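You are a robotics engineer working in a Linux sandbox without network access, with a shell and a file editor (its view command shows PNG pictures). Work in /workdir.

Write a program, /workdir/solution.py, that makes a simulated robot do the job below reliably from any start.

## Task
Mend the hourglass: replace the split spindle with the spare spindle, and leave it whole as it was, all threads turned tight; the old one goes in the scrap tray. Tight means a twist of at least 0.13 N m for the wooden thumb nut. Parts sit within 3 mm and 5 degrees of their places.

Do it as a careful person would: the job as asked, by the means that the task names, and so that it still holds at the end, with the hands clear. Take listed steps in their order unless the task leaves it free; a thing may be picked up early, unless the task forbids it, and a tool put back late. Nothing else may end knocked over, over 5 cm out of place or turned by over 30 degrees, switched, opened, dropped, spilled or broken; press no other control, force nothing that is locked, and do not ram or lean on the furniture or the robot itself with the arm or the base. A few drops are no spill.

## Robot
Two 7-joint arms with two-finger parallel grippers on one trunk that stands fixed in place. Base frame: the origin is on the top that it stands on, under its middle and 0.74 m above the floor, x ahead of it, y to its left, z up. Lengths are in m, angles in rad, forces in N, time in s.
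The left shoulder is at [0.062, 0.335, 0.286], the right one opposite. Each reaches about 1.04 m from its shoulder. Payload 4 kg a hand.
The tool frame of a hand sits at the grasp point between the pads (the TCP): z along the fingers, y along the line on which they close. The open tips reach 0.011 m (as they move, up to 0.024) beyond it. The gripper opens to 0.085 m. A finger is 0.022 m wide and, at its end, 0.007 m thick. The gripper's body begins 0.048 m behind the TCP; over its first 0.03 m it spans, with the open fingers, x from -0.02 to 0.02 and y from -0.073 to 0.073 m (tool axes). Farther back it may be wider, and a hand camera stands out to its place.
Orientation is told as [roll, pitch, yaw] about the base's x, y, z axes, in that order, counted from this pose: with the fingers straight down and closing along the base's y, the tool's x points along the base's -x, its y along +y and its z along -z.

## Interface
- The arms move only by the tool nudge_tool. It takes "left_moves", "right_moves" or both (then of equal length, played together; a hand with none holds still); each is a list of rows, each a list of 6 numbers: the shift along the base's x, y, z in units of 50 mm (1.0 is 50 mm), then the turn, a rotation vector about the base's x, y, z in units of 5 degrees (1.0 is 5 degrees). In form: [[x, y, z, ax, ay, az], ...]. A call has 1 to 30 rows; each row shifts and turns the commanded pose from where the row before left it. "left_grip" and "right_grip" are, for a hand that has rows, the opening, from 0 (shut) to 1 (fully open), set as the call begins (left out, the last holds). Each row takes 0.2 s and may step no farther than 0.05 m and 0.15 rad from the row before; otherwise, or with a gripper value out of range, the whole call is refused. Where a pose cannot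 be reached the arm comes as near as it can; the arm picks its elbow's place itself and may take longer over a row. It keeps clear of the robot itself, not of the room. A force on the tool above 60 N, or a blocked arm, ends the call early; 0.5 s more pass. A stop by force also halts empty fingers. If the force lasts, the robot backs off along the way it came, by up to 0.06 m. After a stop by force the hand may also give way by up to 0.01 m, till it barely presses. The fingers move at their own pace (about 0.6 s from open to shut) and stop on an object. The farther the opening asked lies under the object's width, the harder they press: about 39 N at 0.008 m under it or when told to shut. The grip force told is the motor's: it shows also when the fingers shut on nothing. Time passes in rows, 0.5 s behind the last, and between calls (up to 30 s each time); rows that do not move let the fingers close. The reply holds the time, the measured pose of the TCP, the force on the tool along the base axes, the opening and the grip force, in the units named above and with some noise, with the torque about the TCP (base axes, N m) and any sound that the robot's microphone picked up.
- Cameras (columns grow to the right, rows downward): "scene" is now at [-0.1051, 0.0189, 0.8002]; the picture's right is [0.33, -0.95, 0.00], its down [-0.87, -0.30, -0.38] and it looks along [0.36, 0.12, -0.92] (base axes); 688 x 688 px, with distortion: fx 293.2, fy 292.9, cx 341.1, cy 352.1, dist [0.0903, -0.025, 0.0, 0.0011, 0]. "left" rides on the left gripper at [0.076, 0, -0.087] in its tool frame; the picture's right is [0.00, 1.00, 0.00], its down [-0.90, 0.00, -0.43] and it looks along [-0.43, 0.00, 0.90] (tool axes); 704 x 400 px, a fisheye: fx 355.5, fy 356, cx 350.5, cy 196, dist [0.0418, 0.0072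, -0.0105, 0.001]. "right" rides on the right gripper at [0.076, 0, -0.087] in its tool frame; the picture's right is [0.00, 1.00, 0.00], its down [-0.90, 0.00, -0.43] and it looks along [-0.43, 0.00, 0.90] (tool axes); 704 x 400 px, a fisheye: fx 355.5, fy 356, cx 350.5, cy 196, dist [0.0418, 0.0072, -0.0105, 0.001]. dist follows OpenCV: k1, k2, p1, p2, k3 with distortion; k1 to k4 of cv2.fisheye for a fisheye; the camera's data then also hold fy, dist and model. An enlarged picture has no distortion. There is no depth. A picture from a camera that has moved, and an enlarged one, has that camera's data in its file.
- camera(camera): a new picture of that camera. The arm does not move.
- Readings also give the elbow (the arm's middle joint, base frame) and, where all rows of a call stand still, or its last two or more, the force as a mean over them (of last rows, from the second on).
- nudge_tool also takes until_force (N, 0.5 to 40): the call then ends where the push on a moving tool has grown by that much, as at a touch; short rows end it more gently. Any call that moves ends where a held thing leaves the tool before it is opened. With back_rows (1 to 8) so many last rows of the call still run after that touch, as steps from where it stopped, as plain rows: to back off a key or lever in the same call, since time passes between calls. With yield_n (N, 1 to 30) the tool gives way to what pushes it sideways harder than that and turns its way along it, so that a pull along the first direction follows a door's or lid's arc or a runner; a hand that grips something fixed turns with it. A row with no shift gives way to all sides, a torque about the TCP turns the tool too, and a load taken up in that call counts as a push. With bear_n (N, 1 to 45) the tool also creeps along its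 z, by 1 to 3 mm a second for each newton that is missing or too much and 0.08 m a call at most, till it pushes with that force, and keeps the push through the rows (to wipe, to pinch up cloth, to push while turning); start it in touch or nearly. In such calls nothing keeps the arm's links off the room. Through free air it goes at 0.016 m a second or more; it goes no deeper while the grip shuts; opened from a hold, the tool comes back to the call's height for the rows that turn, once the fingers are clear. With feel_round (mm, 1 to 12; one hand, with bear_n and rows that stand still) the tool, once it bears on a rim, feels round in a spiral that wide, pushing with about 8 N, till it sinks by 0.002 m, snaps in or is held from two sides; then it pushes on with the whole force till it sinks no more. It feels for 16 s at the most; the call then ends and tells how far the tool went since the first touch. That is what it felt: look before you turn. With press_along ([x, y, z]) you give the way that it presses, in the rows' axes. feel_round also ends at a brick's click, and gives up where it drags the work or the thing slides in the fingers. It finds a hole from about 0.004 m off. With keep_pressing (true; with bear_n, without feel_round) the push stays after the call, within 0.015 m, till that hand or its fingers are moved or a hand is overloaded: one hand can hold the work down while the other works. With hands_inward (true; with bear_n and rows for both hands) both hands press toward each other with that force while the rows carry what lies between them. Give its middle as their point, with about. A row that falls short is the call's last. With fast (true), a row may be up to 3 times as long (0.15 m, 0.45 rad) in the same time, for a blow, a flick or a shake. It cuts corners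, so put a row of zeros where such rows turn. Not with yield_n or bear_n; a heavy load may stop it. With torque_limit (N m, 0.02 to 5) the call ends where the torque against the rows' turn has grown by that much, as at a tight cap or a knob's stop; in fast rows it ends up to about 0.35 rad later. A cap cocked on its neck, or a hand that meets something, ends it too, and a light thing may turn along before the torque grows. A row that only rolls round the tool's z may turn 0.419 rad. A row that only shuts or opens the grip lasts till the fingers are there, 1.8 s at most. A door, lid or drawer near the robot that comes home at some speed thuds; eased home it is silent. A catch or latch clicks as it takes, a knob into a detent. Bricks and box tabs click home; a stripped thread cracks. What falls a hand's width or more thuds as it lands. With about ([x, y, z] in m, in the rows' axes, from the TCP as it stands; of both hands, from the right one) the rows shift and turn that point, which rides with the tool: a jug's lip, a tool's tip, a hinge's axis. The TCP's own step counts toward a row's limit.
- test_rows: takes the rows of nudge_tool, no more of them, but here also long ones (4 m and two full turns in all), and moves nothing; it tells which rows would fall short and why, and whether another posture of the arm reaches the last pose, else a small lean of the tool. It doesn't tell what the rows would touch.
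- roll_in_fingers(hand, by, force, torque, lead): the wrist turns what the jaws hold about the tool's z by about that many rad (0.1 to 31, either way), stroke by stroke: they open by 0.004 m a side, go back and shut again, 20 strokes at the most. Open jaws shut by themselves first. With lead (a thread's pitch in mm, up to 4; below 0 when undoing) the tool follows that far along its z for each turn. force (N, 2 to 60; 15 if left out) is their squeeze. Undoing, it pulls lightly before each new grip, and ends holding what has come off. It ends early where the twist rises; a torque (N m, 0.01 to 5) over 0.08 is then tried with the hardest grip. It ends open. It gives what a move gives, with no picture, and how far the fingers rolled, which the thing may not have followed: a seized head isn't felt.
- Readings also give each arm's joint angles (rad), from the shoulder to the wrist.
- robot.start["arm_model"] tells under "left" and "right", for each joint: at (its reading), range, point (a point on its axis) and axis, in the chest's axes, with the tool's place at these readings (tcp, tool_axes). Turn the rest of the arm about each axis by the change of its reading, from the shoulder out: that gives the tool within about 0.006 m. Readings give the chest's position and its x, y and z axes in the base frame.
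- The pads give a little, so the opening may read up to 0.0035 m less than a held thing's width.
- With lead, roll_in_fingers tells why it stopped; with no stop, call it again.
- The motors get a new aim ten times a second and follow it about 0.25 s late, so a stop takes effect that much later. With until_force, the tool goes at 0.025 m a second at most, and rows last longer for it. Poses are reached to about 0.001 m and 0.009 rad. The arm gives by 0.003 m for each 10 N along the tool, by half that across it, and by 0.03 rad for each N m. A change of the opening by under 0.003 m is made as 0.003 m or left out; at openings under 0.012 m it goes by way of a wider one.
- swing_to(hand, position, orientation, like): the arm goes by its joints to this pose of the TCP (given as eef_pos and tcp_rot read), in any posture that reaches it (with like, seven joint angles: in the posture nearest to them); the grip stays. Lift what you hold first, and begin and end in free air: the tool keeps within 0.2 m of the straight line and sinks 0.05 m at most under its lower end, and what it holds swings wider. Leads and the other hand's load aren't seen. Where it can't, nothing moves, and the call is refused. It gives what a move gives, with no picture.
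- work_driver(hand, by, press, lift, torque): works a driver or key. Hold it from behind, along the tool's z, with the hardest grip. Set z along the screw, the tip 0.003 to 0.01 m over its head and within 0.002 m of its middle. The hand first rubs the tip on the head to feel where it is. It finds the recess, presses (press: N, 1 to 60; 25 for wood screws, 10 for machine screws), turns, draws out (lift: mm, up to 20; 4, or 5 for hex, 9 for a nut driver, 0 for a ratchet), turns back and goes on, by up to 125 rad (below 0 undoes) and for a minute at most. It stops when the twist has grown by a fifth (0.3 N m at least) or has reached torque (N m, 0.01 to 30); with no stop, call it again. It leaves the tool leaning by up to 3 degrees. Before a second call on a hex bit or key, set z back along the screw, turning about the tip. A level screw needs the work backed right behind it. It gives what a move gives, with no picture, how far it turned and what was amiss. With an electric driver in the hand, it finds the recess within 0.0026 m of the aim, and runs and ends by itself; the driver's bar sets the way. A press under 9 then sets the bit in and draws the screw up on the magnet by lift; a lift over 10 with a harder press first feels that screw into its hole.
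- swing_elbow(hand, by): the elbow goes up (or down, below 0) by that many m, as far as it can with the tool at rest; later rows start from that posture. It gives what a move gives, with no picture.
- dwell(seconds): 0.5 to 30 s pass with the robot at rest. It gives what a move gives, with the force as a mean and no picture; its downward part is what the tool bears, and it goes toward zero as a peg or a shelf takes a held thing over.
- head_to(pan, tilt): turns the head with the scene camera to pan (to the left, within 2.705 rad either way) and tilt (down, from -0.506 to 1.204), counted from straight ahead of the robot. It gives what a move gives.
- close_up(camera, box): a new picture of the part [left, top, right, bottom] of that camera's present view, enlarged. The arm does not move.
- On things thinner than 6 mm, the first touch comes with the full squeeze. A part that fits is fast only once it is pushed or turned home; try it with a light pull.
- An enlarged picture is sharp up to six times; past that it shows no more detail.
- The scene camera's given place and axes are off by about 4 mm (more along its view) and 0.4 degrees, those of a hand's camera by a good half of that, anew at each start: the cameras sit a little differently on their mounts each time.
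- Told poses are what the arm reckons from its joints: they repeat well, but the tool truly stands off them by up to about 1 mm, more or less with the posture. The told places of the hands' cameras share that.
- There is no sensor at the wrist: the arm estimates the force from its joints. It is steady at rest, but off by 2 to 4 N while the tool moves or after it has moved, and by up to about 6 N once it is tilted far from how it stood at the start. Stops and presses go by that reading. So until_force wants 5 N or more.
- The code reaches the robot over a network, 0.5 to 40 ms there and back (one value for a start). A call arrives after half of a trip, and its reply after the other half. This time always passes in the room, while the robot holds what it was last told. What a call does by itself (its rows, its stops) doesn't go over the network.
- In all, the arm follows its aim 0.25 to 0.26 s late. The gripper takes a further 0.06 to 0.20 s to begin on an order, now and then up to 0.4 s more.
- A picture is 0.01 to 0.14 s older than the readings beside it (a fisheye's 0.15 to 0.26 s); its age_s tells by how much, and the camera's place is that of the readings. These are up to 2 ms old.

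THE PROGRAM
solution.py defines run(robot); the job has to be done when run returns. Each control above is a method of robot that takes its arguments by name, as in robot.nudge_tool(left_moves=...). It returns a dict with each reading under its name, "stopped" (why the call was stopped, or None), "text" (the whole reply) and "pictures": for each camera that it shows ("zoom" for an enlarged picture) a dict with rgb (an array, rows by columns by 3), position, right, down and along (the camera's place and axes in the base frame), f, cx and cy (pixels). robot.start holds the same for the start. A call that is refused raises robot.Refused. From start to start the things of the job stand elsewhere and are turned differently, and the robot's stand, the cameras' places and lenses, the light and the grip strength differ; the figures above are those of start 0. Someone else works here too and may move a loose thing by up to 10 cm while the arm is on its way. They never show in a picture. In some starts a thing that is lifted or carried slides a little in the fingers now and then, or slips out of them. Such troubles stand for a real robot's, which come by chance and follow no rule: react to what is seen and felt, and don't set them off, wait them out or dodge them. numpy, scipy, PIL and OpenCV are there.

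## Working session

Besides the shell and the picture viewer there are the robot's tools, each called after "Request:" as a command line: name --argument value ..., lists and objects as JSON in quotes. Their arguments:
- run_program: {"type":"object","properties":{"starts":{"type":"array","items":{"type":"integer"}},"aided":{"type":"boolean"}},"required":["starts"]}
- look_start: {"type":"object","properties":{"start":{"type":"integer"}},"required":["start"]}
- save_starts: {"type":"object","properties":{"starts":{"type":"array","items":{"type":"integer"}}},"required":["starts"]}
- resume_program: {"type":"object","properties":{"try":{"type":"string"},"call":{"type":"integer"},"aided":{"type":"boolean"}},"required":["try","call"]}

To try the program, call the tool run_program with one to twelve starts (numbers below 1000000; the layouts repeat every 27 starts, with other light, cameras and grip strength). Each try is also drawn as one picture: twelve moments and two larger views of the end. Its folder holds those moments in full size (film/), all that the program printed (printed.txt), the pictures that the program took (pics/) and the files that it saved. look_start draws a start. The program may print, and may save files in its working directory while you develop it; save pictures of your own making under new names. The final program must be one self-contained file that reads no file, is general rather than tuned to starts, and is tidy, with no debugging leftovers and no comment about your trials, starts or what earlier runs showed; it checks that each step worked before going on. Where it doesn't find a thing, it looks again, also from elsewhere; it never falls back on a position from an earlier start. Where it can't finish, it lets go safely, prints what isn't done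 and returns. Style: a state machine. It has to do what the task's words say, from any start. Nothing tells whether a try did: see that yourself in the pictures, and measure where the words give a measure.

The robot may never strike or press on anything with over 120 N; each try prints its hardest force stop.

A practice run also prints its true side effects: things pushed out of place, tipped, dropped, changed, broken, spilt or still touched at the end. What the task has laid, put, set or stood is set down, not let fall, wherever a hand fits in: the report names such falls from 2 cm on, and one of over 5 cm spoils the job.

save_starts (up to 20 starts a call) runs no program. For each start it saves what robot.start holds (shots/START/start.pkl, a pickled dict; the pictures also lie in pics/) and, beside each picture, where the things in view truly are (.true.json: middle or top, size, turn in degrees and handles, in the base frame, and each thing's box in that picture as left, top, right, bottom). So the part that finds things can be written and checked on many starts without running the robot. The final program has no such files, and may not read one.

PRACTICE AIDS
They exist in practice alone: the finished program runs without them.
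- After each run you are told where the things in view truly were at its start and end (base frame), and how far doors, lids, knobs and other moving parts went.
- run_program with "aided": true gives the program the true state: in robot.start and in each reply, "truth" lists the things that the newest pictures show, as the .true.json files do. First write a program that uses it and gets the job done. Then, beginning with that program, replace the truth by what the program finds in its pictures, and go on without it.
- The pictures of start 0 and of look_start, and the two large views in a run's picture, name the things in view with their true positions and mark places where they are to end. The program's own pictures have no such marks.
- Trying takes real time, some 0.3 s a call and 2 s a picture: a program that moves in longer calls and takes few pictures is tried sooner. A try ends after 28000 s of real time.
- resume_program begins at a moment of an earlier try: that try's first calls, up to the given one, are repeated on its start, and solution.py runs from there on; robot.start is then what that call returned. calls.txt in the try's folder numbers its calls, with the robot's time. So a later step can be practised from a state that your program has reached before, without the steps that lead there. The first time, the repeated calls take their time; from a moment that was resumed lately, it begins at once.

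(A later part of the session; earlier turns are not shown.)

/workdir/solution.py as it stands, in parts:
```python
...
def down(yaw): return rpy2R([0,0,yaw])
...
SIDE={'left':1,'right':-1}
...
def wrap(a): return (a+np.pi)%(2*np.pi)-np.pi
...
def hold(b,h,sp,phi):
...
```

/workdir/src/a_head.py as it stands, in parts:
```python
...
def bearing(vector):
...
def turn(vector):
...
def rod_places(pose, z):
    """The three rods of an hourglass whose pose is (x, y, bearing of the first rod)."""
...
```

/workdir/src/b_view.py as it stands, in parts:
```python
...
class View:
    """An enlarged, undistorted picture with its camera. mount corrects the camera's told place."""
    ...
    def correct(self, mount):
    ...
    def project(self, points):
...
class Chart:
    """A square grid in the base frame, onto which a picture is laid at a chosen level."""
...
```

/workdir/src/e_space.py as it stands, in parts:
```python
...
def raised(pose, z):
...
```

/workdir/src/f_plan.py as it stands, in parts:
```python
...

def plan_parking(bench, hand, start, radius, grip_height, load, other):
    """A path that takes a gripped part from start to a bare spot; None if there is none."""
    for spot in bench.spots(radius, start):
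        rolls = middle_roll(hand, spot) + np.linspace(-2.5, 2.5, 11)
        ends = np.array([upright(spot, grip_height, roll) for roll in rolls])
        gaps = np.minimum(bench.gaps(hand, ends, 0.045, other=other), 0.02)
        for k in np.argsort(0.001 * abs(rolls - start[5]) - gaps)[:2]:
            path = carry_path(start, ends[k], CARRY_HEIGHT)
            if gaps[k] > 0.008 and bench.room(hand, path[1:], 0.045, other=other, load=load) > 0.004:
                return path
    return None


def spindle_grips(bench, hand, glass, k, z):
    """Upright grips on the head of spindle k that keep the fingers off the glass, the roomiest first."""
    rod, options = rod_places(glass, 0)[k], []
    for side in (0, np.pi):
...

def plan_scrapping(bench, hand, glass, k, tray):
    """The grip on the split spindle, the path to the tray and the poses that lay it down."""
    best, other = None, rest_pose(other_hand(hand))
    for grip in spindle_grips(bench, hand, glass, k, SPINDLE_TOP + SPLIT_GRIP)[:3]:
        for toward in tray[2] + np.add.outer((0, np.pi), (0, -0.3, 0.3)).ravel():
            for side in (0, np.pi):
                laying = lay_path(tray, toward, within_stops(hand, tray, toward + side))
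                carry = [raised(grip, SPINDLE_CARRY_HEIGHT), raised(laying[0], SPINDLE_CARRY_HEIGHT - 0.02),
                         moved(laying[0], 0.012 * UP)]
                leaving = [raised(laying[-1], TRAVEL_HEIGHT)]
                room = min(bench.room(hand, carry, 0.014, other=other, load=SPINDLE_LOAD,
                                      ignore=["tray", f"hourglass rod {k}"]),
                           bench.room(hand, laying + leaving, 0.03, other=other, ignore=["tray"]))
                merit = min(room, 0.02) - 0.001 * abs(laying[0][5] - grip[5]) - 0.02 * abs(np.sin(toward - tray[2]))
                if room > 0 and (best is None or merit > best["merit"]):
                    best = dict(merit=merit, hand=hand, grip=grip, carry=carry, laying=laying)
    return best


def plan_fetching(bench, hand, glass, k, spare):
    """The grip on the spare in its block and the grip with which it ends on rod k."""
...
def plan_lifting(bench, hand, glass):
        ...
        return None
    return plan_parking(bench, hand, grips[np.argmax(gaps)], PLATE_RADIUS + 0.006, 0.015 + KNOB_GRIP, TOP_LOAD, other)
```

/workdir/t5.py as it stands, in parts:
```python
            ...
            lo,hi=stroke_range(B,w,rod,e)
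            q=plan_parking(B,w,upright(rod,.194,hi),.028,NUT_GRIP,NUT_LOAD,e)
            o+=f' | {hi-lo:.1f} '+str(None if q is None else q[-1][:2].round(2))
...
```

View /workdir/pics/a.png

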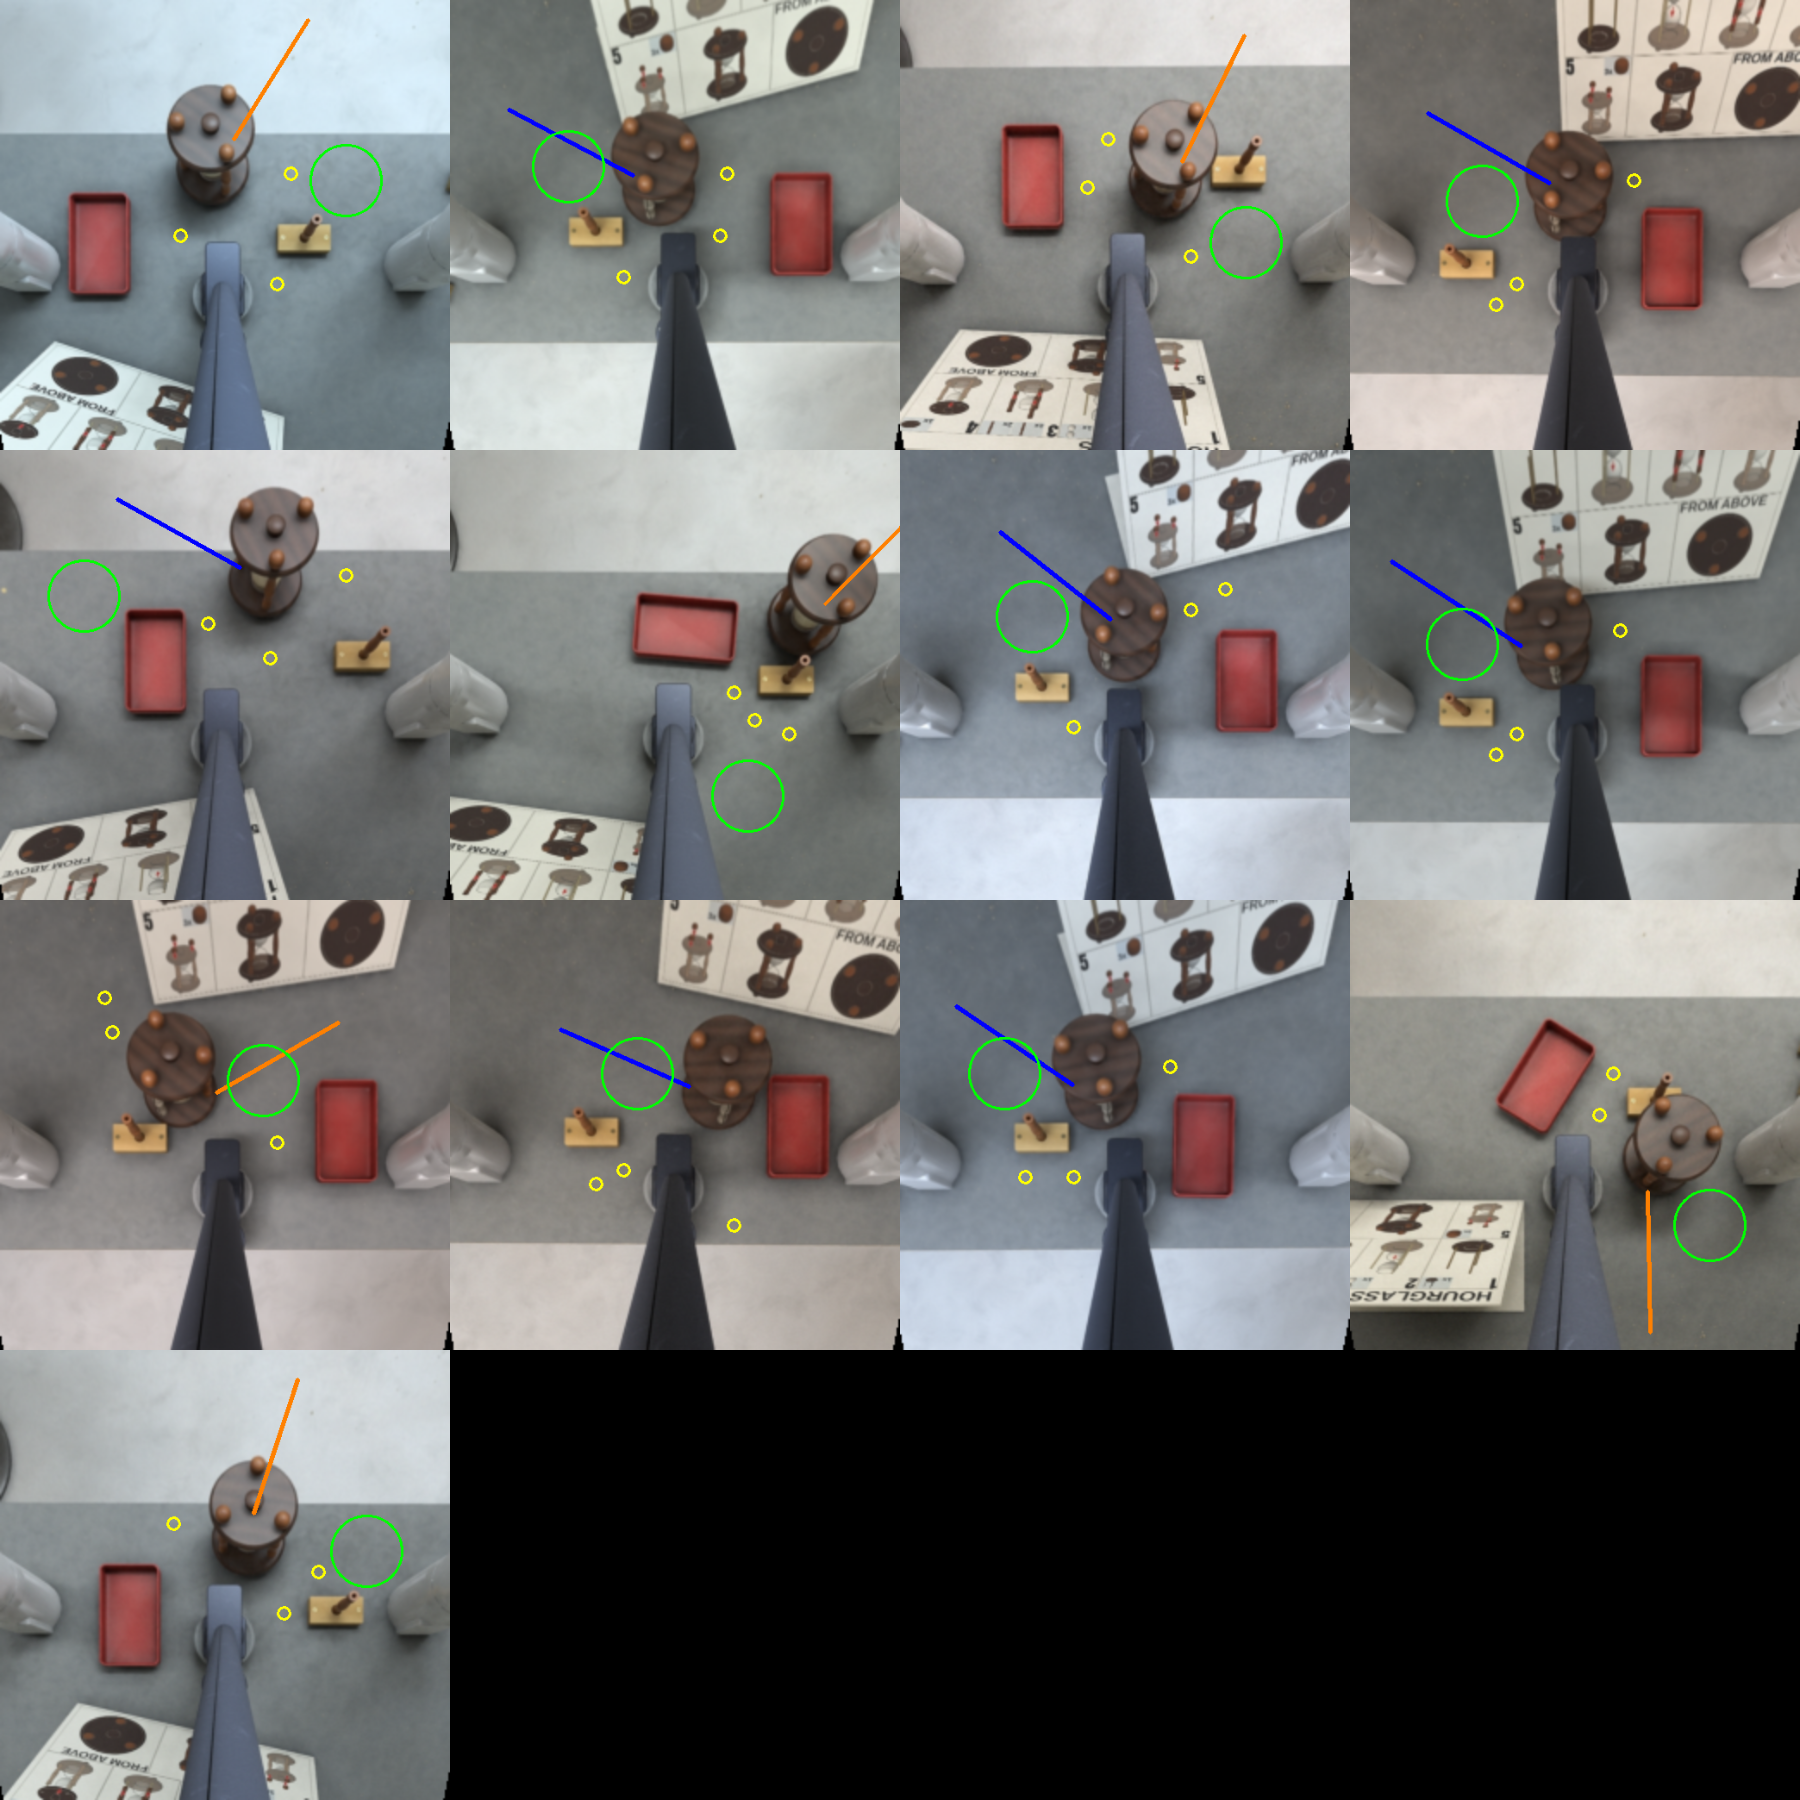

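```bash
cd /workdir; python3 - <<'E'
s=open('src/f_plan.py').read()
a=s.index("def plan_parking");b=s.index("def spindle_grips")
s=s[:a]+'''def plan_parking(bench, hand, start, radius, grip_height, load, other):
    """A path that takes a gripped part from start to a bare spot; None if there is none."""
    for margin in (0.018, 0.006):
        for spot in bench.spots(radius + margin / 3, start):
            ends = np.array([upright(spot, grip_height, middle_roll(hand, spot) + roll)
                             for roll in np.linspace(-2.5, 2.5, 11)])
            gaps = np.minimum(bench.gaps(hand, ends, 0.04, other=other), 0.02)
            for k in np.argsort(0.001 * abs(ends[:, 5] - start[5]) - gaps)[:2]:
                path = carry_path(start, ends[k], CARRY_HEIGHT)
                if gaps[k] > margin and bench.room(hand, path[2:], 0.04, other=other, load=load) > margin \\
                        and bench.room(hand, path[1:3], 0.025, other=other, load=load) > 0:
                    return path
    return None


'''+s[b:]
a=s.index("def plan_scrapping");b=s.index("def plan_fetching")
s=s[:a]+'''def plan_scrapping(bench, hand, glass, k, tray):
    """The grip on the split spindle, the path to the tray and the poses that lay it down."""
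    best, other = None, rest_pose(other_hand(hand))
    grips = spindle_grips(bench, hand, glass, k, SPINDLE_TOP + SPLIT_GRIP)[:3]
    for toward in tray[2] + np.add.outer((0, np.pi), (0, -0.3, 0.3)).ravel():
        for side in (0, np.pi):
            laying = lay_path(tray, toward, within_stops(hand, tray, toward + side))
            room = bench.room(hand, laying + [raised(laying[-1], TRAVEL_HEIGHT)], 0.03, other=other, ignore=["tray"])
            for grip in grips if room > 0 else ():
                carry = [raised(grip, SPINDLE_CARRY_HEIGHT), upright(tray, SPINDLE_CARRY_HEIGHT, laying[0][5]),
                         raised(laying[0], 0.2), moved(laying[0], 0.012 * UP)]
                least = min(room, bench.room(hand, carry, 0.014, other=other, load=SPINDLE_LOAD,
                                             ignore=["tray", f"hourglass rod {k}"]))
                merit = min(least, 0.02) - 0.001 * abs(laying[0][5] - grip[5]) - 0.02 * abs(np.sin(toward - tray[2]))
                if least > 0 and (best is None or merit > best["merit"]):
                    best = dict(merit=merit, hand=hand, grip=grip, carry=carry, laying=laying)
    return best


'''+s[b:]
open('src/f_plan.py','w').write(s)
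s=open('t5.py').read().replace("upright(rod,.194,hi)","upright(rod,.194,(lo+hi)/2)").replace(",.028,NUT_GRIP",",.024,NUT_GRIP");open('t5.py','w').write(s)
E
sed -i 's/PLATE_RADIUS + 0.006, 0.015/PLATE_RADIUS + 0.003, 0.015/' src/f_plan.py
python3 t5.py | cut -d'|' -f2-
cat > src/g_arm.py <<'E'


# ---------------------------------------------------------------- one arm

class Trouble(Exception):
    """A step did not work."""


class Arm:
    """Moves one arm, keeps track of its commanded pose and takes pictures with its camera."""

    CAMERA_PLACE = np.array([0.076, 0.0, -0.087])
    CAMERA_AXES = np.array([[0.0, 1.0, 0.0], [-0.9, 0.0, -0.43], [-0.43, 0.0, 0.9]]).T

    def __init__(self, robot, hand):
        self.robot, self.hand = robot, hand
        self.reply = robot.start
        self.aim = np.zeros(6)
        self.aim = self.pose()
        self.mount = np.zeros(6)
        self.grey = None

    def read(self, name):
        return np.array(self.reply[f"{self.hand}_{name}"], float)

    def axes(self):
        return Rotation.from_euler("xyz", self.read("tcp_rot")).as_matrix() @ np.diag([-1.0, 1.0, -1.0])

    def point(self, offset=(0, 0, 0)):
        """Where a point of the tool frame is."""
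        return self.read("eef_pos") + self.axes() @ offset

    def pose(self):
        axes = self.axes()
        hinge = np.cross(UP, -axes[:, 2])
        lean = hinge * np.arctan2(np.linalg.norm(hinge), -axes[2, 2]) / max(np.linalg.norm(hinge), 1e-9)
        roll = self.aim[5] + wrap(bearing(turn(lean).T @ axes[:, 0]) - self.aim[5])
        return np.array([*self.point(), *lean[:2], roll])

    def gap(self):
        return float(self.read("finger_gap"))

    def swing(self, pose):
        """Goes by the joints to a pose in free air, into the posture that the plans assume."""
        orientation = Rotation.from_matrix(tool_axes(pose) @ np.diag([-1.0, 1.0, -1.0])).as_euler("xyz")
        self.reply = self.robot.swing_to(hand=self.hand, position=pose[:3].tolist(), orientation=orientation.tolist(),
                                         like=posture(self.hand, pose[None])[0][0].tolist())
        self.aim = pose.copy()
        if self.reply["stopped"]:
            self.aim = self.pose()
            raise Trouble(f"the {self.hand} arm was stopped: {self.reply['stopped']}")

    def follow(self, poses, grip=None, **guards):
        """One row for each pose. Returns whether one of the guards ended the move."""
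        poses = np.reshape(poses, (-1, 6))
        for first in range(0, len(poses), 30):
            path = np.vstack([self.aim, poses[first:first + 30]])
            axes = tool_axes(path)
            turns = Rotation.from_matrix(axes[1:] @ axes[:-1].transpose(0, 2, 1)).as_rotvec()
            rows = np.hstack([np.diff(path[:, :3], axis=0) / 0.05, np.degrees(turns) / 5]).round(6)
            orders = {f"{self.hand}_moves": rows.tolist(), **guards}
            if grip is not None and first == 0:
                orders[f"{self.hand}_grip"] = grip / 0.085
            self.reply = self.robot.nudge_tool(**orders)
            self.aim = path[-1]
            if self.reply["stopped"]:
                self.aim = self.pose()
                if guards:
                    return True
                raise Trouble(f"the {self.hand} arm was stopped: {self.reply['stopped']}")
        return False

    def glide(self, *corners, step=0.03, grip=None, **guards):
        """Goes through poses in straight lines."""
        legs = [between(a, b, step, 0.13) for a, b in zip((self.aim, *corners), corners)]
        return self.follow(np.vstack([pose for leg in legs for pose in (leg, leg[-1:])]), grip, **guards)

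    def reach(self, *corners, step=0.03, grip=None):
        """Glides through free air and makes sure of having arrived."""
        self.glide(*corners, step=step, grip=grip)
        for slack in (0.002, 0.003, None):
            miss = abs(self.pose() - self.aim)
            if slack is None and (miss[:3].max() > 0.004 or miss[3:].max() > 0.04):
                raise Trouble(f"the {self.hand} hand does not reach its place")
            if slack is None or (miss[:3].max() < slack and miss[3:].max() < 10 * slack):
                return
            self.aim = self.pose()
            self.glide(corners[-1], step=step)

    def grip(self, gap):
        self.follow([self.aim, self.aim], gap)

    def rise(self, z=TRAVEL_HEIGHT, grip=None):
        if self.aim[2] < z - 0.005:
            self.glide(raised(self.aim, z), grip=grip)

    def travel(self, pose, grip=None):
        """With an empty hand: up, across at a safe height and straight down to a pose."""
        self.rise()
        self.swing(raised(pose, max(pose[2], TRAVEL_HEIGHT)))
        self.reach(pose, grip=grip)

    def rest(self):
        if np.linalg.norm(self.aim[:3] - rest_pose(self.hand)[:3]) > 0.01:
            self.rise()
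            self.swing(rest_pose(self.hand))

    def line_up(self, target, z, tip=(0, 0, 0), roll=None):
        """Comes down to z in ever smaller stages, steering a point of the tool over the target."""
        for height in (0.005, 0.003, 0.002, 0.001, 0.0):
            miss = at(target, 0) - at(self.point(tip), 0)
            twist = 0.0 if roll is None else wrap(roll - self.pose()[5])
            if height < 0.002 and np.linalg.norm(miss) < 0.0004 and abs(twist) < 0.005:
                break
            share = 1.0 if height > 0.004 else 0.7
            self.glide(raised(moved(self.aim, share * miss, share * twist), z + height), step=0.01)
        if self.aim[2] > z + 1e-5:
            self.glide(raised(self.aim, z))

    def feel_down(self, z, step=0.001, force=5):
        """Lowers the hand toward z till something bears it; returns whether anything did."""
        return self.follow(between(self.aim, raised(self.aim, z), step, 0.1), until_force=force)

    def look(self, middle, half):
        """An enlarged picture that reaches about half (m) round a point."""
        self.follow([self.aim])
        lens = self.robot.start["pictures"][self.hand]
        local = (middle - self.point(self.CAMERA_PLACE)) @ self.axes() @ self.CAMERA_AXES
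        off_axis = np.arctan2(np.hypot(*local[:2]), local[2])
        pixel = np.array([lens["cx"], lens["cy"]]) + lens["f"] * off_axis * local[:2] / max(np.hypot(*local[:2]), 1e-6)
        size = np.array(lens["rgb"].shape[1::-1])
        reach = min(lens["f"] * np.arctan(half / np.linalg.norm(local)), size[1] / 2)
        pixel = np.clip(pixel, reach, size - reach)
        self.reply = self.robot.close_up(camera=self.hand, box=[int(v) for v in (*(pixel - reach), *(pixel + reach))])
        return View(self.reply["pictures"]["zoom"], self.mount)
E
cat > src/h_job.py <<'E'


# ---------------------------------------------------------------- the job

NUT_POINTS, KNOB_POINTS, PLATE_POINTS = surface(NUT), surface(KNOB), surface(PLATE)
LOOK_HEIGHT = 0.225
SHUT, NUT_LIGHT, NUT_CLEAR, SPINDLE_LIGHT, SPINDLE_CLEAR, KNOB_CLEAR, OPEN = 0.0, 0.018, 0.032, 0.011, 0.028, 0.044, 0.085


def top_parts(pose, nuts, z=PLATE_TOP):
    rods = rod_places(pose, z)
    return [PLATE_POINTS + at(pose, z), KNOB_POINTS + at(pose, z)] + [NUT_POINTS + rods[k] for k in nuts]


class State(enum.Enum):
    SURVEY = "find the things"
    CALIBRATE = "measure the hourglass"
    STEADY = "steady the hourglass"
    UNSCREW = "take the nuts off"
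    LIFT_TOP = "take the top off"
    SCRAP = "lay the split spindle in the tray"
    FIT_SPARE = "fit the spare spindle"
    FIT_TOP = "put the top back"
    SCREW_ON = "put the nuts back and tighten them"
    INSPECT = "check the hourglass"
    DONE = "done"


class Job:
    def __init__(self, robot):
        self.robot = robot
        self.arms = {hand: Arm(robot, hand) for hand in SIDE}
        self.bench = Bench()
        self.scene = self.glass = self.tray = self.spare = None
        self.seen_by = {}
        self.hold = None
        self.nuts_on = [0, 1, 2]
        self.parked = []
        self.top = None
        self.split = None
        self.mended = False

    def run(self, state=State.SURVEY):
        while state is not State.DONE:
            try:
                state = getattr(self, state.name.lower())()
            except (Trouble, self.robot.Refused) as trouble:
                print(f"Could not {state.value}: {trouble}")
                return

    # ---- finding the things

    def survey(self):
        lifts = {f"{hand}_moves": [[0, 0, (0.45 - arm.point()[2]) / 0.2, 0, 0, 0]] * 4 for hand, arm in self.arms.items()}
        self.robot.nudge_tool(**lifts)
        for arm in sorted(self.arms.values(), key=lambda arm: -SIDE[arm.hand] * arm.point()[1]):
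            arm.swing(rest_pose(arm.hand))
        self.robot.head_to(pan=0.0, tilt=1.2)
        whole = View(self.robot.camera(camera="scene")["pictures"]["scene"])
        corners = whole.project([(x, y, 0) for x in (-0.25, 0.52) for y in (-0.39, 0.39)])
        box = [int(v) for v in (*corners.min(0), *corners.max(0))]
        self.scene = View(self.robot.close_up(camera="scene", box=box)["pictures"]["zoom"])
        self.glass, score = find_nut_triangle(self.scene, table_colour(self.scene), (0.15, 0), 0.33, 0.002)
        if score < 0.25:
            raise Trouble("no hourglass is seen")
        self.map_bench()
        return State.CALIBRATE

    def map_bench(self):
        grey, bench = table_colour(self.scene), self.bench
        bench.bare = find_bare_table(self.scene, grey, bench.chart)
        bench.remove("sheet")
        for k, corners in enumerate(find_printed_sheets(self.scene, grey)):
            bench.put_sheet(f"sheet {k}", corners, self.glass)
        self.tray, share = find_tray(self.scene, grey, (0.12, 0), 0.38)
        self.spare, score = find_spare(self.scene, grey, (0.12, 0), 0.36, 0.002)
        if share < 0.5 or score < 0.2:
            raise Trouble("the tray or the spare is not seen")
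        bench.put("tray", rectangle(self.tray, *TRAY_SIZE[:2]), 0.0, TRAY_SIZE[2])
        bench.put("spare", self.spare, 0.009, SPARE_TOP)
        bench.put("spare block", self.spare, 0.04, 0.02)
        bench.put_hourglass(self.glass, True)

    def calibrate(self):
        rough = self.glass
        for arm in self.arms.values():
            self.glass = self.seen_by[arm.hand] = self.calibrate_camera(arm)
            arm.rest()
        self.scene.place += at(self.glass - rough, 0)
        self.map_bench()
        return State.STEADY

    def calibrate_camera(self, arm):
        """Looks at the nuts from several sides, to learn both the hourglass's pose and the camera's mount."""
        low, high = self.bench.roll_range(arm.hand, self.glass, LOOK_HEIGHT, OPEN,
                                          other=rest_pose(other_hand(arm.hand)), ignore=["hourglass"])
        rolls = (low + high) / 2 + np.array([-1, 0, 1]) * min(2.0, (high - low) / 2)
        arm.travel(upright(self.glass, 0.285, rolls[0]), grip=OPEN)
        views = [arm.look(at(self.glass, NUT_MIDDLE), 0.13)]
        colours = self.bench.chart.lay(views[0], 0.0)[self.bench.bare > 0.015]
        arm.grey = np.median(colours[colours.min(1) > 0], axis=0)
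        pose, score = find_nut_triangle(views[0], arm.grey, self.glass, 0.11, 0.0012)
        if score < 0.25:
            raise Trouble("the hand does not see the nuts")
        pose[2] = self.glass[2] + wrap(pose[2] - self.glass[2], TAU / 3)
        for roll in rolls:
            arm.reach(upright(pose, LOOK_HEIGHT, roll))
            views.append(arm.look(at(pose, NUT_MIDDLE), 0.08))
        spread = np.array([0.005, 0.005, 0.05, 0.002, 0.002, 0.003, 0.004, 0.004, 0.004])
        start, marks = np.r_[pose, np.zeros(6)], []
        for view in views:
            found, _ = find_nut_triangle(view, arm.grey, pose, 0.08, 0.001)
            found[2] = pose[2] + wrap(found[2] - pose[2], TAU / 3)
            marks.append(view.project(rod_places(found, NUT_MIDDLE + 0.002)))

        def mounted(values):
            for view in views:
                view.correct(values[3:])
            return views

        def misses(steps):
            values = start + steps * spread
            nuts = rod_places(values, NUT_MIDDLE + 0.002)
            return np.r_[np.ravel([view.project(nuts) - mark for view, mark in zip(mounted(values), marks)]) / 4, steps]

        values = start + least_squares(misses, np.zeros(9), loss="soft_l1").x * spread
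        values, shares = fit_outlines(
            lambda values: [(view, part) for view in mounted(values) for part in top_parts(values, range(3))],
            values, spread, (8, 6, 4, 3, 2.5, 2.5))
        if shares.mean() < 0.25:
            raise Trouble("the pictures of the nuts do not agree")
        arm.mount = values[3:]
        return values[:3]

    def see_nut(self, arm, foot):
        """Where the nut stands that is expected with its foot at this point."""
        view = arm.look(foot + 0.011 * UP, 0.05)
        chart = Chart(foot, 0.03, 0.0007)
        wood = chart.lay(view, foot[2] + 0.013, cherry(view.rgb, arm.grey))
        score = chart.mean(wood, 0.0095) - chart.mean(wood, 0.017, 0.013)
        place, cell = chart.peak(score)
        place, shares = fit_outlines(lambda place: [(view, NUT_POINTS + at(place, foot[2]))], place, [0.003] * 2,
                                     (14, 9, 6, 4, 3))
        if score[cell] < 0.2 or shares[0] < 0.3:
            raise Trouble("a nut is not where it should be")
        return at(place, foot[2])

    # ---- steadying

    def steady(self):
        plans = [plan_hold(self.bench, self.seen_by[hand], hand) for hand in SIDE
                 if self.hold is None or hand == self.hold["hand"]]
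        self.hold = max(filter(None, plans), key=lambda plan: plan["merit"], default=None)
        if self.hold is None:
            raise Trouble("no hand can get at a spindle")
        helper, path = self.arms[self.hold["hand"]], self.hold["path"]
        self.worker().rest()
        helper.rise()
        helper.swing(path[0])
        helper.reach(path[1], path[2], grip=SPINDLE_CLEAR)
        if helper.glide(path[3], step=0.005, until_force=7):
            raise Trouble("the steadying hand met something")
        helper.grip(SHUT)
        if not 0.009 < helper.gap() < 0.018:
            raise Trouble("the steadying hand has no spindle")
        return State.SCREW_ON if self.mended else State.UNSCREW

    def worker(self):
        return self.arms[other_hand(self.hold["hand"])]

    def let_go(self):
        helper, path = self.arms[self.hold["hand"]], self.hold["path"]
        helper.grip(SPINDLE_CLEAR)
        helper.glide(path[2], step=0.01)
        helper.glide(path[1], path[0])
        helper.rest()

    # ---- taking apart

    def unscrew(self):
        arm, other = self.worker(), self.hold["path"][-1]
        k = self.hold["rod"] if self.hold["rod"] in self.nuts_on else self.nuts_on[0]
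        rod = rod_places(self.glass, PLATE_TOP)[k]
        low, high = stroke_range(self.bench, arm.hand, rod, other)
        path = plan_parking(self.bench, arm.hand, upright(rod, LOOK_HEIGHT, (low + high) / 2), 0.024, NUT_GRIP,
                            NUT_LOAD, other)
        if path is None:
            raise Trouble("there is no place for a nut")
        arm.travel(upright(rod, LOOK_HEIGHT, low), grip=NUT_CLEAR + 0.004)
        arm.line_up(self.see_nut(arm, rod), PLATE_TOP + NUT_GRIP)
        seat, turned = arm.aim.copy(), 0.0
        while True:
            rise = min((turned + high - low) / TAU * THREAD_PITCH, 0.0052)
            self.stroke(arm, moved(seat, rise * UP, high - low), NUT_LIGHT if turned else SHUT)
            turned += high - low - 0.15
            if not 0.017 < arm.gap() < 0.025:
                raise Trouble("the fingers have no nut")
            if turned > 7.2 * TAU:
                if not arm.glide(moved(arm.aim, 0.012 * UP), step=0.002, until_force=8):
                    break
                arm.glide(moved(seat, rise * UP, high - low))
                if turned > 12 * TAU:
                    raise Trouble("a nut does not come off")
            self.stroke(arm, moved(seat, rise * UP), NUT_CLEAR)
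        self.nuts_on.remove(k)
        arm.glide(raised(arm.aim, CARRY_HEIGHT))
        self.set_down(arm, path[1:], NUT_CLEAR + 0.004)
        arm.reach(raised(path[-1], 0.062))
        spot = self.see_nut(arm, at(path[-1], 0.0))
        self.parked.append(upright(spot, NUT_GRIP, path[-1][5]))
        self.bench.put(f"nut {len(self.parked)}", spot[:2], 0.022, 0.022)
        if self.nuts_on:
            return State.UNSCREW
        arm.rest()
        self.let_go()
        return State.LIFT_TOP

    @staticmethod
    def stroke(arm, end, grip, **guards):
        """Sets the fingers, then rolls the wrist."""
        return arm.follow(np.vstack([arm.aim, arm.aim, between(arm.aim, end, 0.01, 0.19)]), grip, **guards)

    @staticmethod
    def set_down(arm, path, gap):
        arm.reach(*path[:-1], moved(path[-1], 0.007 * UP))
        if not arm.feel_down(path[-1][2] - 0.006):
            raise Trouble("the table is not felt under a part")
        arm.grip(gap)

    def lift_top(self):
        self.bench.put_hourglass(self.glass, False)
        for arm in (self.worker(), self.arms[self.hold["hand"]]):
            path = plan_lifting(self.bench, arm.hand, self.glass)
            if path:
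                break
        else:
            raise Trouble("there is no place for the top")
        arm.travel(raised(path[0], LOOK_HEIGHT), grip=OPEN)
        self.glass = self.see_bare_top(arm, self.glass, PLATE_TOP)
        arm.grip(KNOB_CLEAR)
        arm.line_up(self.glass, path[0][2])
        arm.grip(SHUT)
        if not 0.021 < arm.gap() < 0.03:
            raise Trouble("the fingers have no knob")
        self.top = dict(hand=arm.hand, path=path, roll=arm.pose()[5] - self.glass[2], lifted=arm.pose())
        self.see_held_top(arm)
        if arm.glide(moved(arm.aim, 0.03 * UP), step=0.002, until_force=10):
            raise Trouble("the top does not come off")
        self.see_held_top(arm)
        self.set_down(arm, path[1:], KNOB_CLEAR)
        self.bench.put("top", path[-1][:2], PLATE_RADIUS, 0.031)
        arm.travel(raised(path[0], LOOK_HEIGHT), grip=OPEN)
        self.glass = self.see_rods(arm, self.glass)
        self.split = self.see_split(arm)
        self.bench.put_hourglass(self.glass, False)
        return State.SCRAP

    def choose(self, planner, *details):
        plans = [planner(self.bench, hand, self.glass, self.split, *details) for hand in SIDE]
        plan = max(filter(None, plans), key=lambda plan: plan["merit"], default=None)
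        if plan is None:
            raise Trouble("neither hand has a way")
        self.arms[other_hand(plan["hand"])].rest()
        return self.arms[plan["hand"]], plan

    def scrap(self):
        arm, plan = self.choose(plan_scrapping, self.tray)
        arm.travel(raised(plan["grip"], 0.21), grip=SPINDLE_CLEAR)
        self.glass = self.see_rods(arm, self.glass)
        arm.line_up(rod_places(self.glass, 0)[self.split], plan["grip"][2])
        arm.grip(SPINDLE_LIGHT)
        if not 0.011 < arm.gap() < 0.017:
            raise Trouble("the fingers have no spindle")
        if arm.glide(raised(arm.aim, SPINDLE_CARRY_HEIGHT), step=0.005, until_force=10):
            raise Trouble("the split spindle does not come off")
        self.see_held_spindle(arm, SPLIT_GRIP)
        arm.reach(*plan["carry"])
        arm.glide(*plan["laying"][:1], step=0.003)
        for pose in plan["laying"][1:]:
            arm.follow(between(arm.aim, pose, 0.004, 0.03))
        arm.grip(SPINDLE_CLEAR)
        arm.reach(raised(arm.aim, 0.16), grip=SPINDLE_CLEAR)
        arm.look(at(self.tray, 0.01), 0.13)
        return State.FIT_SPARE

    # ---- putting together

    def fit_spare(self):
        arm, plan = self.choose(plan_fetching, self.spare)
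        arm.travel(raised(plan["seat"], 0.21), grip=NUT_CLEAR)
        self.glass = self.see_rods(arm, self.glass)
        arm.travel(raised(plan["grip"], SPARE_TOP + 0.045))
        self.spare = self.see_spare(arm)
        arm.line_up(self.spare, plan["grip"][2])
        arm.grip(SHUT)
        if not 0.011 < arm.gap() < 0.017:
            raise Trouble("the fingers have no spindle")
        tip = (at(self.spare, SPARE_TOP - SPINDLE_LENGTH) - arm.point()) @ arm.axes() * [1, 0, 1]
        if arm.glide(moved(arm.aim, 0.025 * UP), step=0.003, until_force=15):
            raise Trouble("the spare does not come out")
        self.bench.remove("spare")
        self.bench.put("block", self.spare[:2], 0.04, 0.02)
        arm.reach(raised(arm.aim, SPINDLE_CARRY_HEIGHT), raised(plan["seat"], SPINDLE_CARRY_HEIGHT))
        self.see_held_spindle(arm, SPARE_GRIP)
        arm.line_up(rod_places(self.glass, 0)[self.split], ROD_TOP + tip[2] + 0.004, tip)
        self.see_held_spindle(arm, SPARE_GRIP)
        if arm.feel_down(ROD_TOP + tip[2] - 0.012):
            raise Trouble("the spare does not go on its rod")
        if arm.feel_down(plan["seat"][2] + 0.006, 0.004, 10) or not arm.feel_down(plan["seat"][2] - 0.006):
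            raise Trouble("the spare does not go down to the base")
        arm.grip(SPINDLE_CLEAR)
        arm.glide(raised(arm.aim, 0.21), step=0.015)
        self.glass = self.see_rods(arm, self.glass)
        return State.FIT_TOP

    def fit_top(self):
        arm, path = self.arms[self.top["hand"]], self.top["path"]
        self.arms[other_hand(arm.hand)].rest()
        arm.travel(raised(path[0], LOOK_HEIGHT), grip=OPEN)
        self.glass = self.see_rods(arm, self.glass)
        arm.travel(raised(path[-1], 0.078))
        lying = self.see_bare_top(arm, np.array([*path[-1][:2], path[-1][5] - self.top["roll"]]), 0.015)
        arm.grip(KNOB_CLEAR)
        arm.line_up(lying, path[-1][2])
        arm.grip(SHUT)
        if not 0.021 < arm.gap() < 0.03:
            raise Trouble("the fingers have no knob")
        middle = (at(lying, 0.015) - arm.point()) @ arm.axes() * [1, 0, 1]
        roll = path[0][5] + wrap(self.glass[2] + arm.pose()[5] - lying[2] - path[0][5])
        arm.reach(raised(arm.aim, CARRY_HEIGHT), upright(self.glass, CARRY_HEIGHT, roll))
        self.bench.remove("top")
        self.see_held_top(arm)
        arm.line_up(self.glass, ROD_TOP + 0.015 + KNOB_GRIP + 0.004, middle, roll)
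        self.see_held_top(arm)
        arm.feel_down(PLATE_TOP + KNOB_GRIP - 0.006)
        if arm.point()[2] > PLATE_TOP + KNOB_GRIP + 0.002:
            raise Trouble("the top does not go down")
        arm.grip(KNOB_CLEAR)
        arm.reach(raised(arm.aim, LOOK_HEIGHT))
        arm.grip(OPEN)
        self.glass = self.see_bare_top(arm, self.glass, PLATE_TOP)
        shift = self.glass - self.seen_by[arm.hand]
        self.seen_by = {hand: pose + shift for hand, pose in self.seen_by.items()}
        self.bench.put_hourglass(self.glass, True)
        arm.rest()
        self.mended = True
        return State.STEADY

    def screw_on(self):
        arm, other = self.worker(), self.hold["path"][-1]
        k = max(set(range(3)) - set(self.nuts_on), key=lambda k: k != self.hold["rod"])
        rod = rod_places(self.glass, PLATE_TOP)[k]
        low, high = stroke_range(self.bench, arm.hand, rod, other)
        arm.travel(upright(rod, LOOK_HEIGHT - 0.01, high), grip=NUT_CLEAR + 0.004)
        rod = self.see_rod_end(arm, k)
        spot = self.parked.pop()
        arm.travel(raised(spot, 0.062))
        foot = self.see_nut(arm, at(spot, 0.0))
        arm.line_up(foot, NUT_GRIP)
        arm.grip(NUT_LIGHT)
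        if not 0.017 < arm.gap() < 0.025:
            raise Trouble("the fingers have no nut")
        tip = (foot - arm.point()) @ arm.axes() * [1, 0, 1]
        arm.reach(raised(arm.aim, CARRY_HEIGHT), upright(rod, CARRY_HEIGHT, (low + high) / 2),
                  upright(rod, LOOK_HEIGHT, high))
        arm.look(arm.point(tip), 0.05)
        arm.line_up(rod, ROD_TOP + NUT_GRIP + 0.003, tip)
        arm.feel_down(PLATE_TOP + NUT_GRIP - 0.001)
        if arm.point()[2] > ROD_TOP + NUT_GRIP - 0.002:
            raise Trouble("a nut does not go on its rod")
        self.stroke(arm, moved(arm.aim, -0.001 * UP, low - high), NUT_LIGHT)
        seat, turned = upright(rod, PLATE_TOP + NUT_GRIP, high), high - low
        while turned < 8.3 * TAU:
            rise = max(0.005 - turned / TAU * THREAD_PITCH, 0.0)
            self.stroke(arm, moved(seat, rise * UP), NUT_CLEAR)
            self.stroke(arm, moved(seat, (rise - 0.0008) * UP, low - high), NUT_LIGHT, torque_limit=0.12)
            turned += max(high - arm.aim[5], 0.6)
        self.tighten(arm, seat, low, high)
        self.nuts_on.append(k)
        arm.grip(NUT_CLEAR + 0.004)
        arm.reach(raised(arm.aim, LOOK_HEIGHT))
        self.see_nut(arm, at(rod, PLATE_TOP))
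        if len(self.nuts_on) < 3:
            return State.SCREW_ON
        arm.rest()
        self.let_go()
        return State.INSPECT

    def tighten(self, arm, seat, low, high):
        self.stroke(arm, seat, NUT_CLEAR)
        self.stroke(arm, moved(seat, roll=-1.0), SHUT, torque_limit=0.22)
        arm.follow([arm.aim] * 5)

    def inspect(self):
        return State.DONE


def run(robot):
    Job(robot).run()
E
cat > dev.py <<'E'


# ================================================================ development only
import pickle as _pk, time as _tm, traceback as _tb
class Logged:
    def __init__(s, r):
        s.r=r; s.start=r.start; s.Refused=r.Refused; s.n=0; s.truth=r.start.get('truth') or []; s.f=open('log.txt','a'); s.pics=[]; s.tag=''; s.t=r.start['time_s']; s.job=None; s.prev={}
    def note(s,*a): print(*a,file=s.f,flush=True)
    def changes(s):
        o=[]; cnt={}
        for t in s.truth:
            i=cnt[t['name']]=cnt.get(t['name'],0)+1; key=(t['name'],i)
            v=(tuple(t.get('centre',t.get('top'))),t['yaw'],t.get('tilt'))
            if s.prev.get(key)!=v and t['name']!='hourglass leaflet':
                nm=t['name'].replace('hourglass ','').replace('wooden thumb ','').replace(' spindle','')
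                o.append('%s%d(%s y%d t%s)'%(nm,i,','.join('%d'%round(x*1000) for x in v[0]),v[1],v[2]))
            s.prev[key]=v
        return ' '.join(o)
    def __getattr__(s,name):
        fn=getattr(s.r,name)
        def call(**k):
            try: r=fn(**k)
            except s.Refused as e: s.note(s.n,name,'REFUSED',e); s.n+=1; raise
            s.n+=1
            if r.get('truth'): s.truth=r['truth']
            h=k.get('hand') or ('left' if 'left_moves' in k else 'right' if 'right_moves' in k else None)
            s.t=r.get('time_s',s.t); o=f"{s.n} t{s.t:.0f} {name[:5]}"
            if h and h+'_eef_pos' in r:
                o+=f" {h[0]} n{len(k.get(h+'_moves',[]))} {np.round(np.array(r[h+'_eef_pos'])*1000,1).tolist()} r{np.round(np.degrees(r[h+'_tcp_rot']),1).tolist()} F{r[h+'_ft_force']} Tz{r[h+'_wrist_torque'][2]} g{r[h+'_finger_gap']*1000:.1f}/{r[h+'_gripper_force']:.0f} J3 {r[h+'_joint angles'][2]:.1f}"
                o+=''.join(f' {a}={b}' for a,b in k.items() if a in('until_force','torque_limit'))
            ex=[l for l in r['text'].split('\n') if l and not l.startswith(('left','right','chest','head ','time','truth'))] if name not in('camera','close_up') else []
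            s.note(o,('STOP '+r['stopped']) if r.get('stopped') else '',str(ex)[:300] if ex else '','|',s.changes())
            if name=='close_up':
                a=s.job.arms.get(k['camera']); p=r['pictures']['zoom']
                s.pics.append(dict(n=s.n,tag=s.tag,cam=k['camera'],pic={**{q:v for q,v in p.items() if q!='rgb'},'png':cv2.imencode('.png',p['rgb'])[1]},truth=s.truth,glass=None if s.job.glass is None else s.job.glass.copy(),
                    **({} if a is None else dict(mount=a.mount.copy(),grey=a.grey,place=np.array(r[a.hand+'_eef_pos']),rot=r[a.hand+'_tcp_rot']))))
                _pk.dump(s.pics[-1],open('shot%03d.pkl'%s.n,'wb')); s.pics.pop()
            return r
        return call
def _truth(job,name): return [t for t in job.robot.truth if t['name']==name]
def _tpose(job,name='hourglass base'):
    t=_truth(job,name)
    return np.array([*t[0]['centre'][:2],np.radians(t[0]['yaw']-90)]) if t else None
def _traced(name):
    fn=getattr(Job,name)
    def f(self,*a,**k):
        self.robot.tag=name; r=fn(self,*a,**k)
        o=f'  > {name} {np.round(np.array(r,float)*1000,1).tolist() if isinstance(r,np.ndarray) else r}'
        self.robot.note(o); return r
    setattr(Job,name,f)
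_lu=Arm.line_up
def _line_up(self,target,z,tip=(0,0,0),roll=None):
    _lu(self,target,z,tip,roll); self.robot.note('  > line_up miss',np.round((self.point(tip)[:2]-target[:2])*1000,2),'tip',np.round(np.array(tip)*1000,1),'aim off',np.round((self.point()-self.aim[:3])*1000,1))
Arm.line_up=_line_up
def _dump(job,state):
    d={k:v for k,v in job.__dict__.items() if k not in('robot','arms','bench','scene')}
    _pk.dump(dict(job=d,bench={k:v for k,v in job.bench.__dict__.items() if k!='chart'},scene=job.scene and job.scene.__dict__,state=state.name,n=job.robot.n,
        arms={h:{k:v for k,v in a.__dict__.items() if k not in('robot','reply')} for h,a in job.arms.items()}),open('ck%03d_%s.pkl'%(job.robot.n,state.name),'wb'))
def _staged(name):
    fn=getattr(Job,name)
    def f(self):
        self.robot.note('==',name,self.robot.n); self.robot.tag=name
        if name not in ('survey','calibrate'): _dump(self,State[name.upper()])
        return fn(self)
    setattr(Job,name,f)
def run(robot):
    if 'stubs' in globals(): stubs()
    for n in dir(Job):
        if n.startswith(('see_','calibrate_')): _traced(n)
    for st in State:
        if hasattr(Job,st.name.lower()): _staged(st.name.lower())
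    L=Logged(robot); job=L.job=Job(L); t0=_tm.time(); state=State.SURVEY
    if RESUME:
        d=_pk.load(open(RESUME,'rb')); job.__dict__.update(d['job']); job.bench.__dict__.update(d['bench']); L.n=d['n']; state=State[d['state']]
        job.scene=View.__new__(View); job.scene.__dict__.update(d['scene'])
        first=_pk.load(open(RESUME.rsplit('/',1)[0]+'/lens.pkl','rb')); L.start={**robot.start,'pictures':first}
        for h,a in job.arms.items(): a.__dict__.update(d['arms'][h])
    _pk.dump({h:L.start['pictures'][h] for h in SIDE},open('lens.pkl','wb'))
    try: job.run(state)
    except Exception: print(_tb.format_exc()[-600:])
    print('end t%.0f w%.0f n%d'%(L.t,_tm.time()-t0,L.n))
E
cat > stubs.py <<'E'
def stubs():
    def shifted(job,name,guess):
        t=_tpose(job,name)
        if t is None: return guess
        ref=job.__dict__.setdefault('ref',{})
        if name not in ref: ref[name]=(job.seen_by[job.worker().hand].copy(),job.ref0)
        g0,t0=ref[name]; d=t-t0; d[2]=wrap(d[2])
        return g0+d*(abs(d)>[.0015,.0015,.02])
    cal=Job.calibrate
    def calibrate(self):
        r=cal(self); self.ref0=_tpose(self); return r
    Job.calibrate=calibrate
    def own(job,arm,pose): return pose+job.seen_by[arm.hand]-job.seen_by[job.worker().hand]
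    def see_bare_top(self,arm,guess,z):
        view=arm.look(at(guess,z),0.08)
        xy,sh=fit_outlines(lambda p:[(view,P) for P in top_parts([*p,0],[],z)],guess[:2],[.004,.004],(20,14,9,6,4,2.5))
        t=_tpose(self,'hourglass top')
        yaw=guess[2] if t is None else guess[2]+wrap(t[2]-guess[2],TAU/3)*(abs(wrap(t[2]-guess[2],TAU/3))>.025)
        return np.array([*xy,yaw])
    def see_rods(self,arm,guess):
        arm.look(at(guess,0.16),0.085); return own(self,arm,shifted(self,'hourglass base',guess))
    def see_split(self,arm):
        c=_truth(self,'split spindle')[0]['centre']
        return int(np.argmin([np.linalg.norm(r[:2]-c[:2]) for r in rod_places(self.glass,0)]))
    def see_held_top(self,arm): arm.look(arm.point((0,0,.027)),0.075)
    def see_held_spindle(self,arm,grip): arm.look(arm.point((0,0,.11)),0.05)
    def see_spare(self,arm):
        view=arm.look(at(self.spare,SPARE_TOP-.01),0.05); c=np.array(_truth(self,'spare spindle')[0]['centre'][:2])
        ring=surface([(.007,0)])
        xy,sh=fit_outlines(lambda p:[(view,ring+at(p,SPARE_TOP))],c,[.002,.002],(12,8,5,3))
        self.robot.note('spare fit',np.round((xy-c)*1000,1),sh)
        return xy if np.linalg.norm(xy-c)<.003 else c
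    def see_rod_end(self,arm,k):
        arm.look(rod_places(self.glass,ROD_TOP)[k]*.6+at(self.glass,ROD_TOP)*.4,0.07)
        self.glass=own(self,arm,shifted(self,'hourglass base',self.glass)); return rod_places(self.glass,PLATE_TOP)[k]
    for f in (see_bare_top,see_rods,see_split,see_held_top,see_held_spindle,see_spare,see_rod_end): setattr(Job,f.__name__,f)
    tg=Job.tighten
    def tighten(self,arm,seat,low,high):
        if len(self.nuts_on)==1:
            self.stroke(arm,moved(seat,roll=(low-high)/3),NUT_CLEAR)
            arm.reply=self.robot.roll_in_fingers(hand=arm.hand,by=1.5,torque=0.22,lead=0.8); arm.aim=arm.pose()
        else: tg(self,arm,seat,low,high)
    Job.tighten=tighten
E
cat > build.sh <<'E'
#!/bin/bash
# build.sh final | dev [checkpoint]
cd /workdir
cat src/*.py > solution.py
if [ "$1" = dev ]; then cat dev.py >> solution.py; [ -f stubs.py ] && cat stubs.py >> solution.py; echo "RESUME='$2'" >> solution.py; fi
python3 -m py_compile solution.py && wc -l solution.py
E
chmod +x build.sh; ./build.sh dev; python3 -m pyflakes solution.py 2>&1 | head; df -h . | tail -1; head -12 runs/010_start0/calls.txt | cut -c1-150
```

```text
 5.3 [ 0.19 -0.13] | 5.3 [ 0.01 -0.1 ] | 5.3 [ 0.02 -0.17] top [('l', [0.2, -0.23]), ('r', [-0.14, -0.16])] scrap [('r', 0.01)] fetch [('l', 0.02)] 6.1s
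 5.3 [0.02 0.1 ] | 5.3 [ 0.2 -0.1] | 3.8 [ 0.26 -0.11] top [('r', [0.22, 0.2]), ('l', [0.27, 0.19])] scrap [('l', 0.002)] fetch [('r', 0.02)] 4.2s
 5.3 [0.28 0.03] | 5.3 [0.15 0.07] | 5.3 [ 0.09 -0.16] top [('l', [-0.02, -0.2]), ('r', [0.02, 0.14])] scrap [('l', 0.019), ('r', 0.019)] fetch [('l', 0.02)] 6.3s
 5.3 [-0.01  0.13] | 5.3 [-0.08 -0.11] | 5.3 [-0.03  0.2 ] top [('r', [0.17, 0.16]), ('l', [0.26, 0.16])] scrap [('l', 0.019)] fetch [('r', 0.02)] 6.3s
 5.3 [ 0.29 -0.22] | 5.3 [0.19 0.03] | 5.3 [ 0.14 -0.07] top [('r', [0.23, 0.26]), ('l', [0.05, -0.14])] scrap [('l', 0.012), ('r', 0.019)] fetch [('l', 0.018)] 5.9s
 5.3 [ 0.07 -0.1 ] | 5.3 [ 0.02 -0.17] | 2.5 [0.2  0.11] top [('r', [-0.09, -0.13])] scrap [('l', 0.01), ('r', 0.016)] fetch [('l', 0.019)] 8.3s
 5.3 [0.01 0.1 ] | 5.3 [ 0.25 -0.13] | 5.3 [0.03 0.19] top [('r', [0.22, 0.16]), ('l', [0.27, 0.15])] scrap [('l', 0.019)] fetch [('r', 0.02)] 5.1s
 5.3 [-0.01  0.13] | 3.0 [ 0.19 -0.1 ] | 4.2 [-0.02  0.21] top [('r', [0.19, 0.2]), ('l', [0.28, 0.2])] scrap [] fetch [('r', 0.02)] 4.5s
 5.3 [0.29 0.2 ] | 5.3 [ 0.09 -0.1 ] | 5.3 [0.35 0.22] top [('l', [0.22, -0.07]), ('r', [0.22, -0.07])] scrap [('l', 0.019)] fetch [('r', 0.02)] 5.7s
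 5.3 [0.02 0.1 ] | 5.3 [0.41 0.1 ] | 5.3 [0.04 0.19] top [('r', [0.21, 0.07]), ('l', [0.21, 0.07])] scrap [('l', 0.018)] fetch [('r', 0.02)] 7.8s
 5.3 [0.01 0.1 ] | 3.2 [ 0.22 -0.09] | 5.3 [0.03 0.19] top [('r', [0.21, 0.21]), ('l', [0.28, 0.2])] scrap [('l', 0.014)] fetch [('r', 0.02)] 4.3s
 5.3 [ 0.15 -0.04] | 4.9 [ 0.22 -0.1 ] | 1.9 [ 0.17 -0.27] top [('l', [0.26, 0.17]), ('r', [-0.13, -0.15])] scrap [('l', 0.019), ('r', 0.019)] fetch [('l', 0.017), ('r', 0.019)] 4.8s
 5.3 [0.21 0.09] | 5.3 [-0.02 -0.15] | 5.3 [-0.03 -0.21] top [('l', [0.16, -0.25]), ('r', [-0.17, -0.23])] scrap [('r', 0.019)] fetch [('l', 0.02)] 8.7s
1311 solution.py
python3.13: No module named pyflakes
/dev/vda        252G  1.8G   80G   3% /
1 5.1 s swing_to
2 14.7 s swing_to
3 15.9 s nudge_tool
4 17.1 s nudge_tool
5 18.2 s nudge_tool
6 18.2 s camera
7 19.9 s nudge_tool
8 20.6 s nudge_tool
9 21.7 s nudge_tool
10 22.4 s nudge_tool
11 25.3 s nudge_tool
12 27.4 s nudge_tool
```

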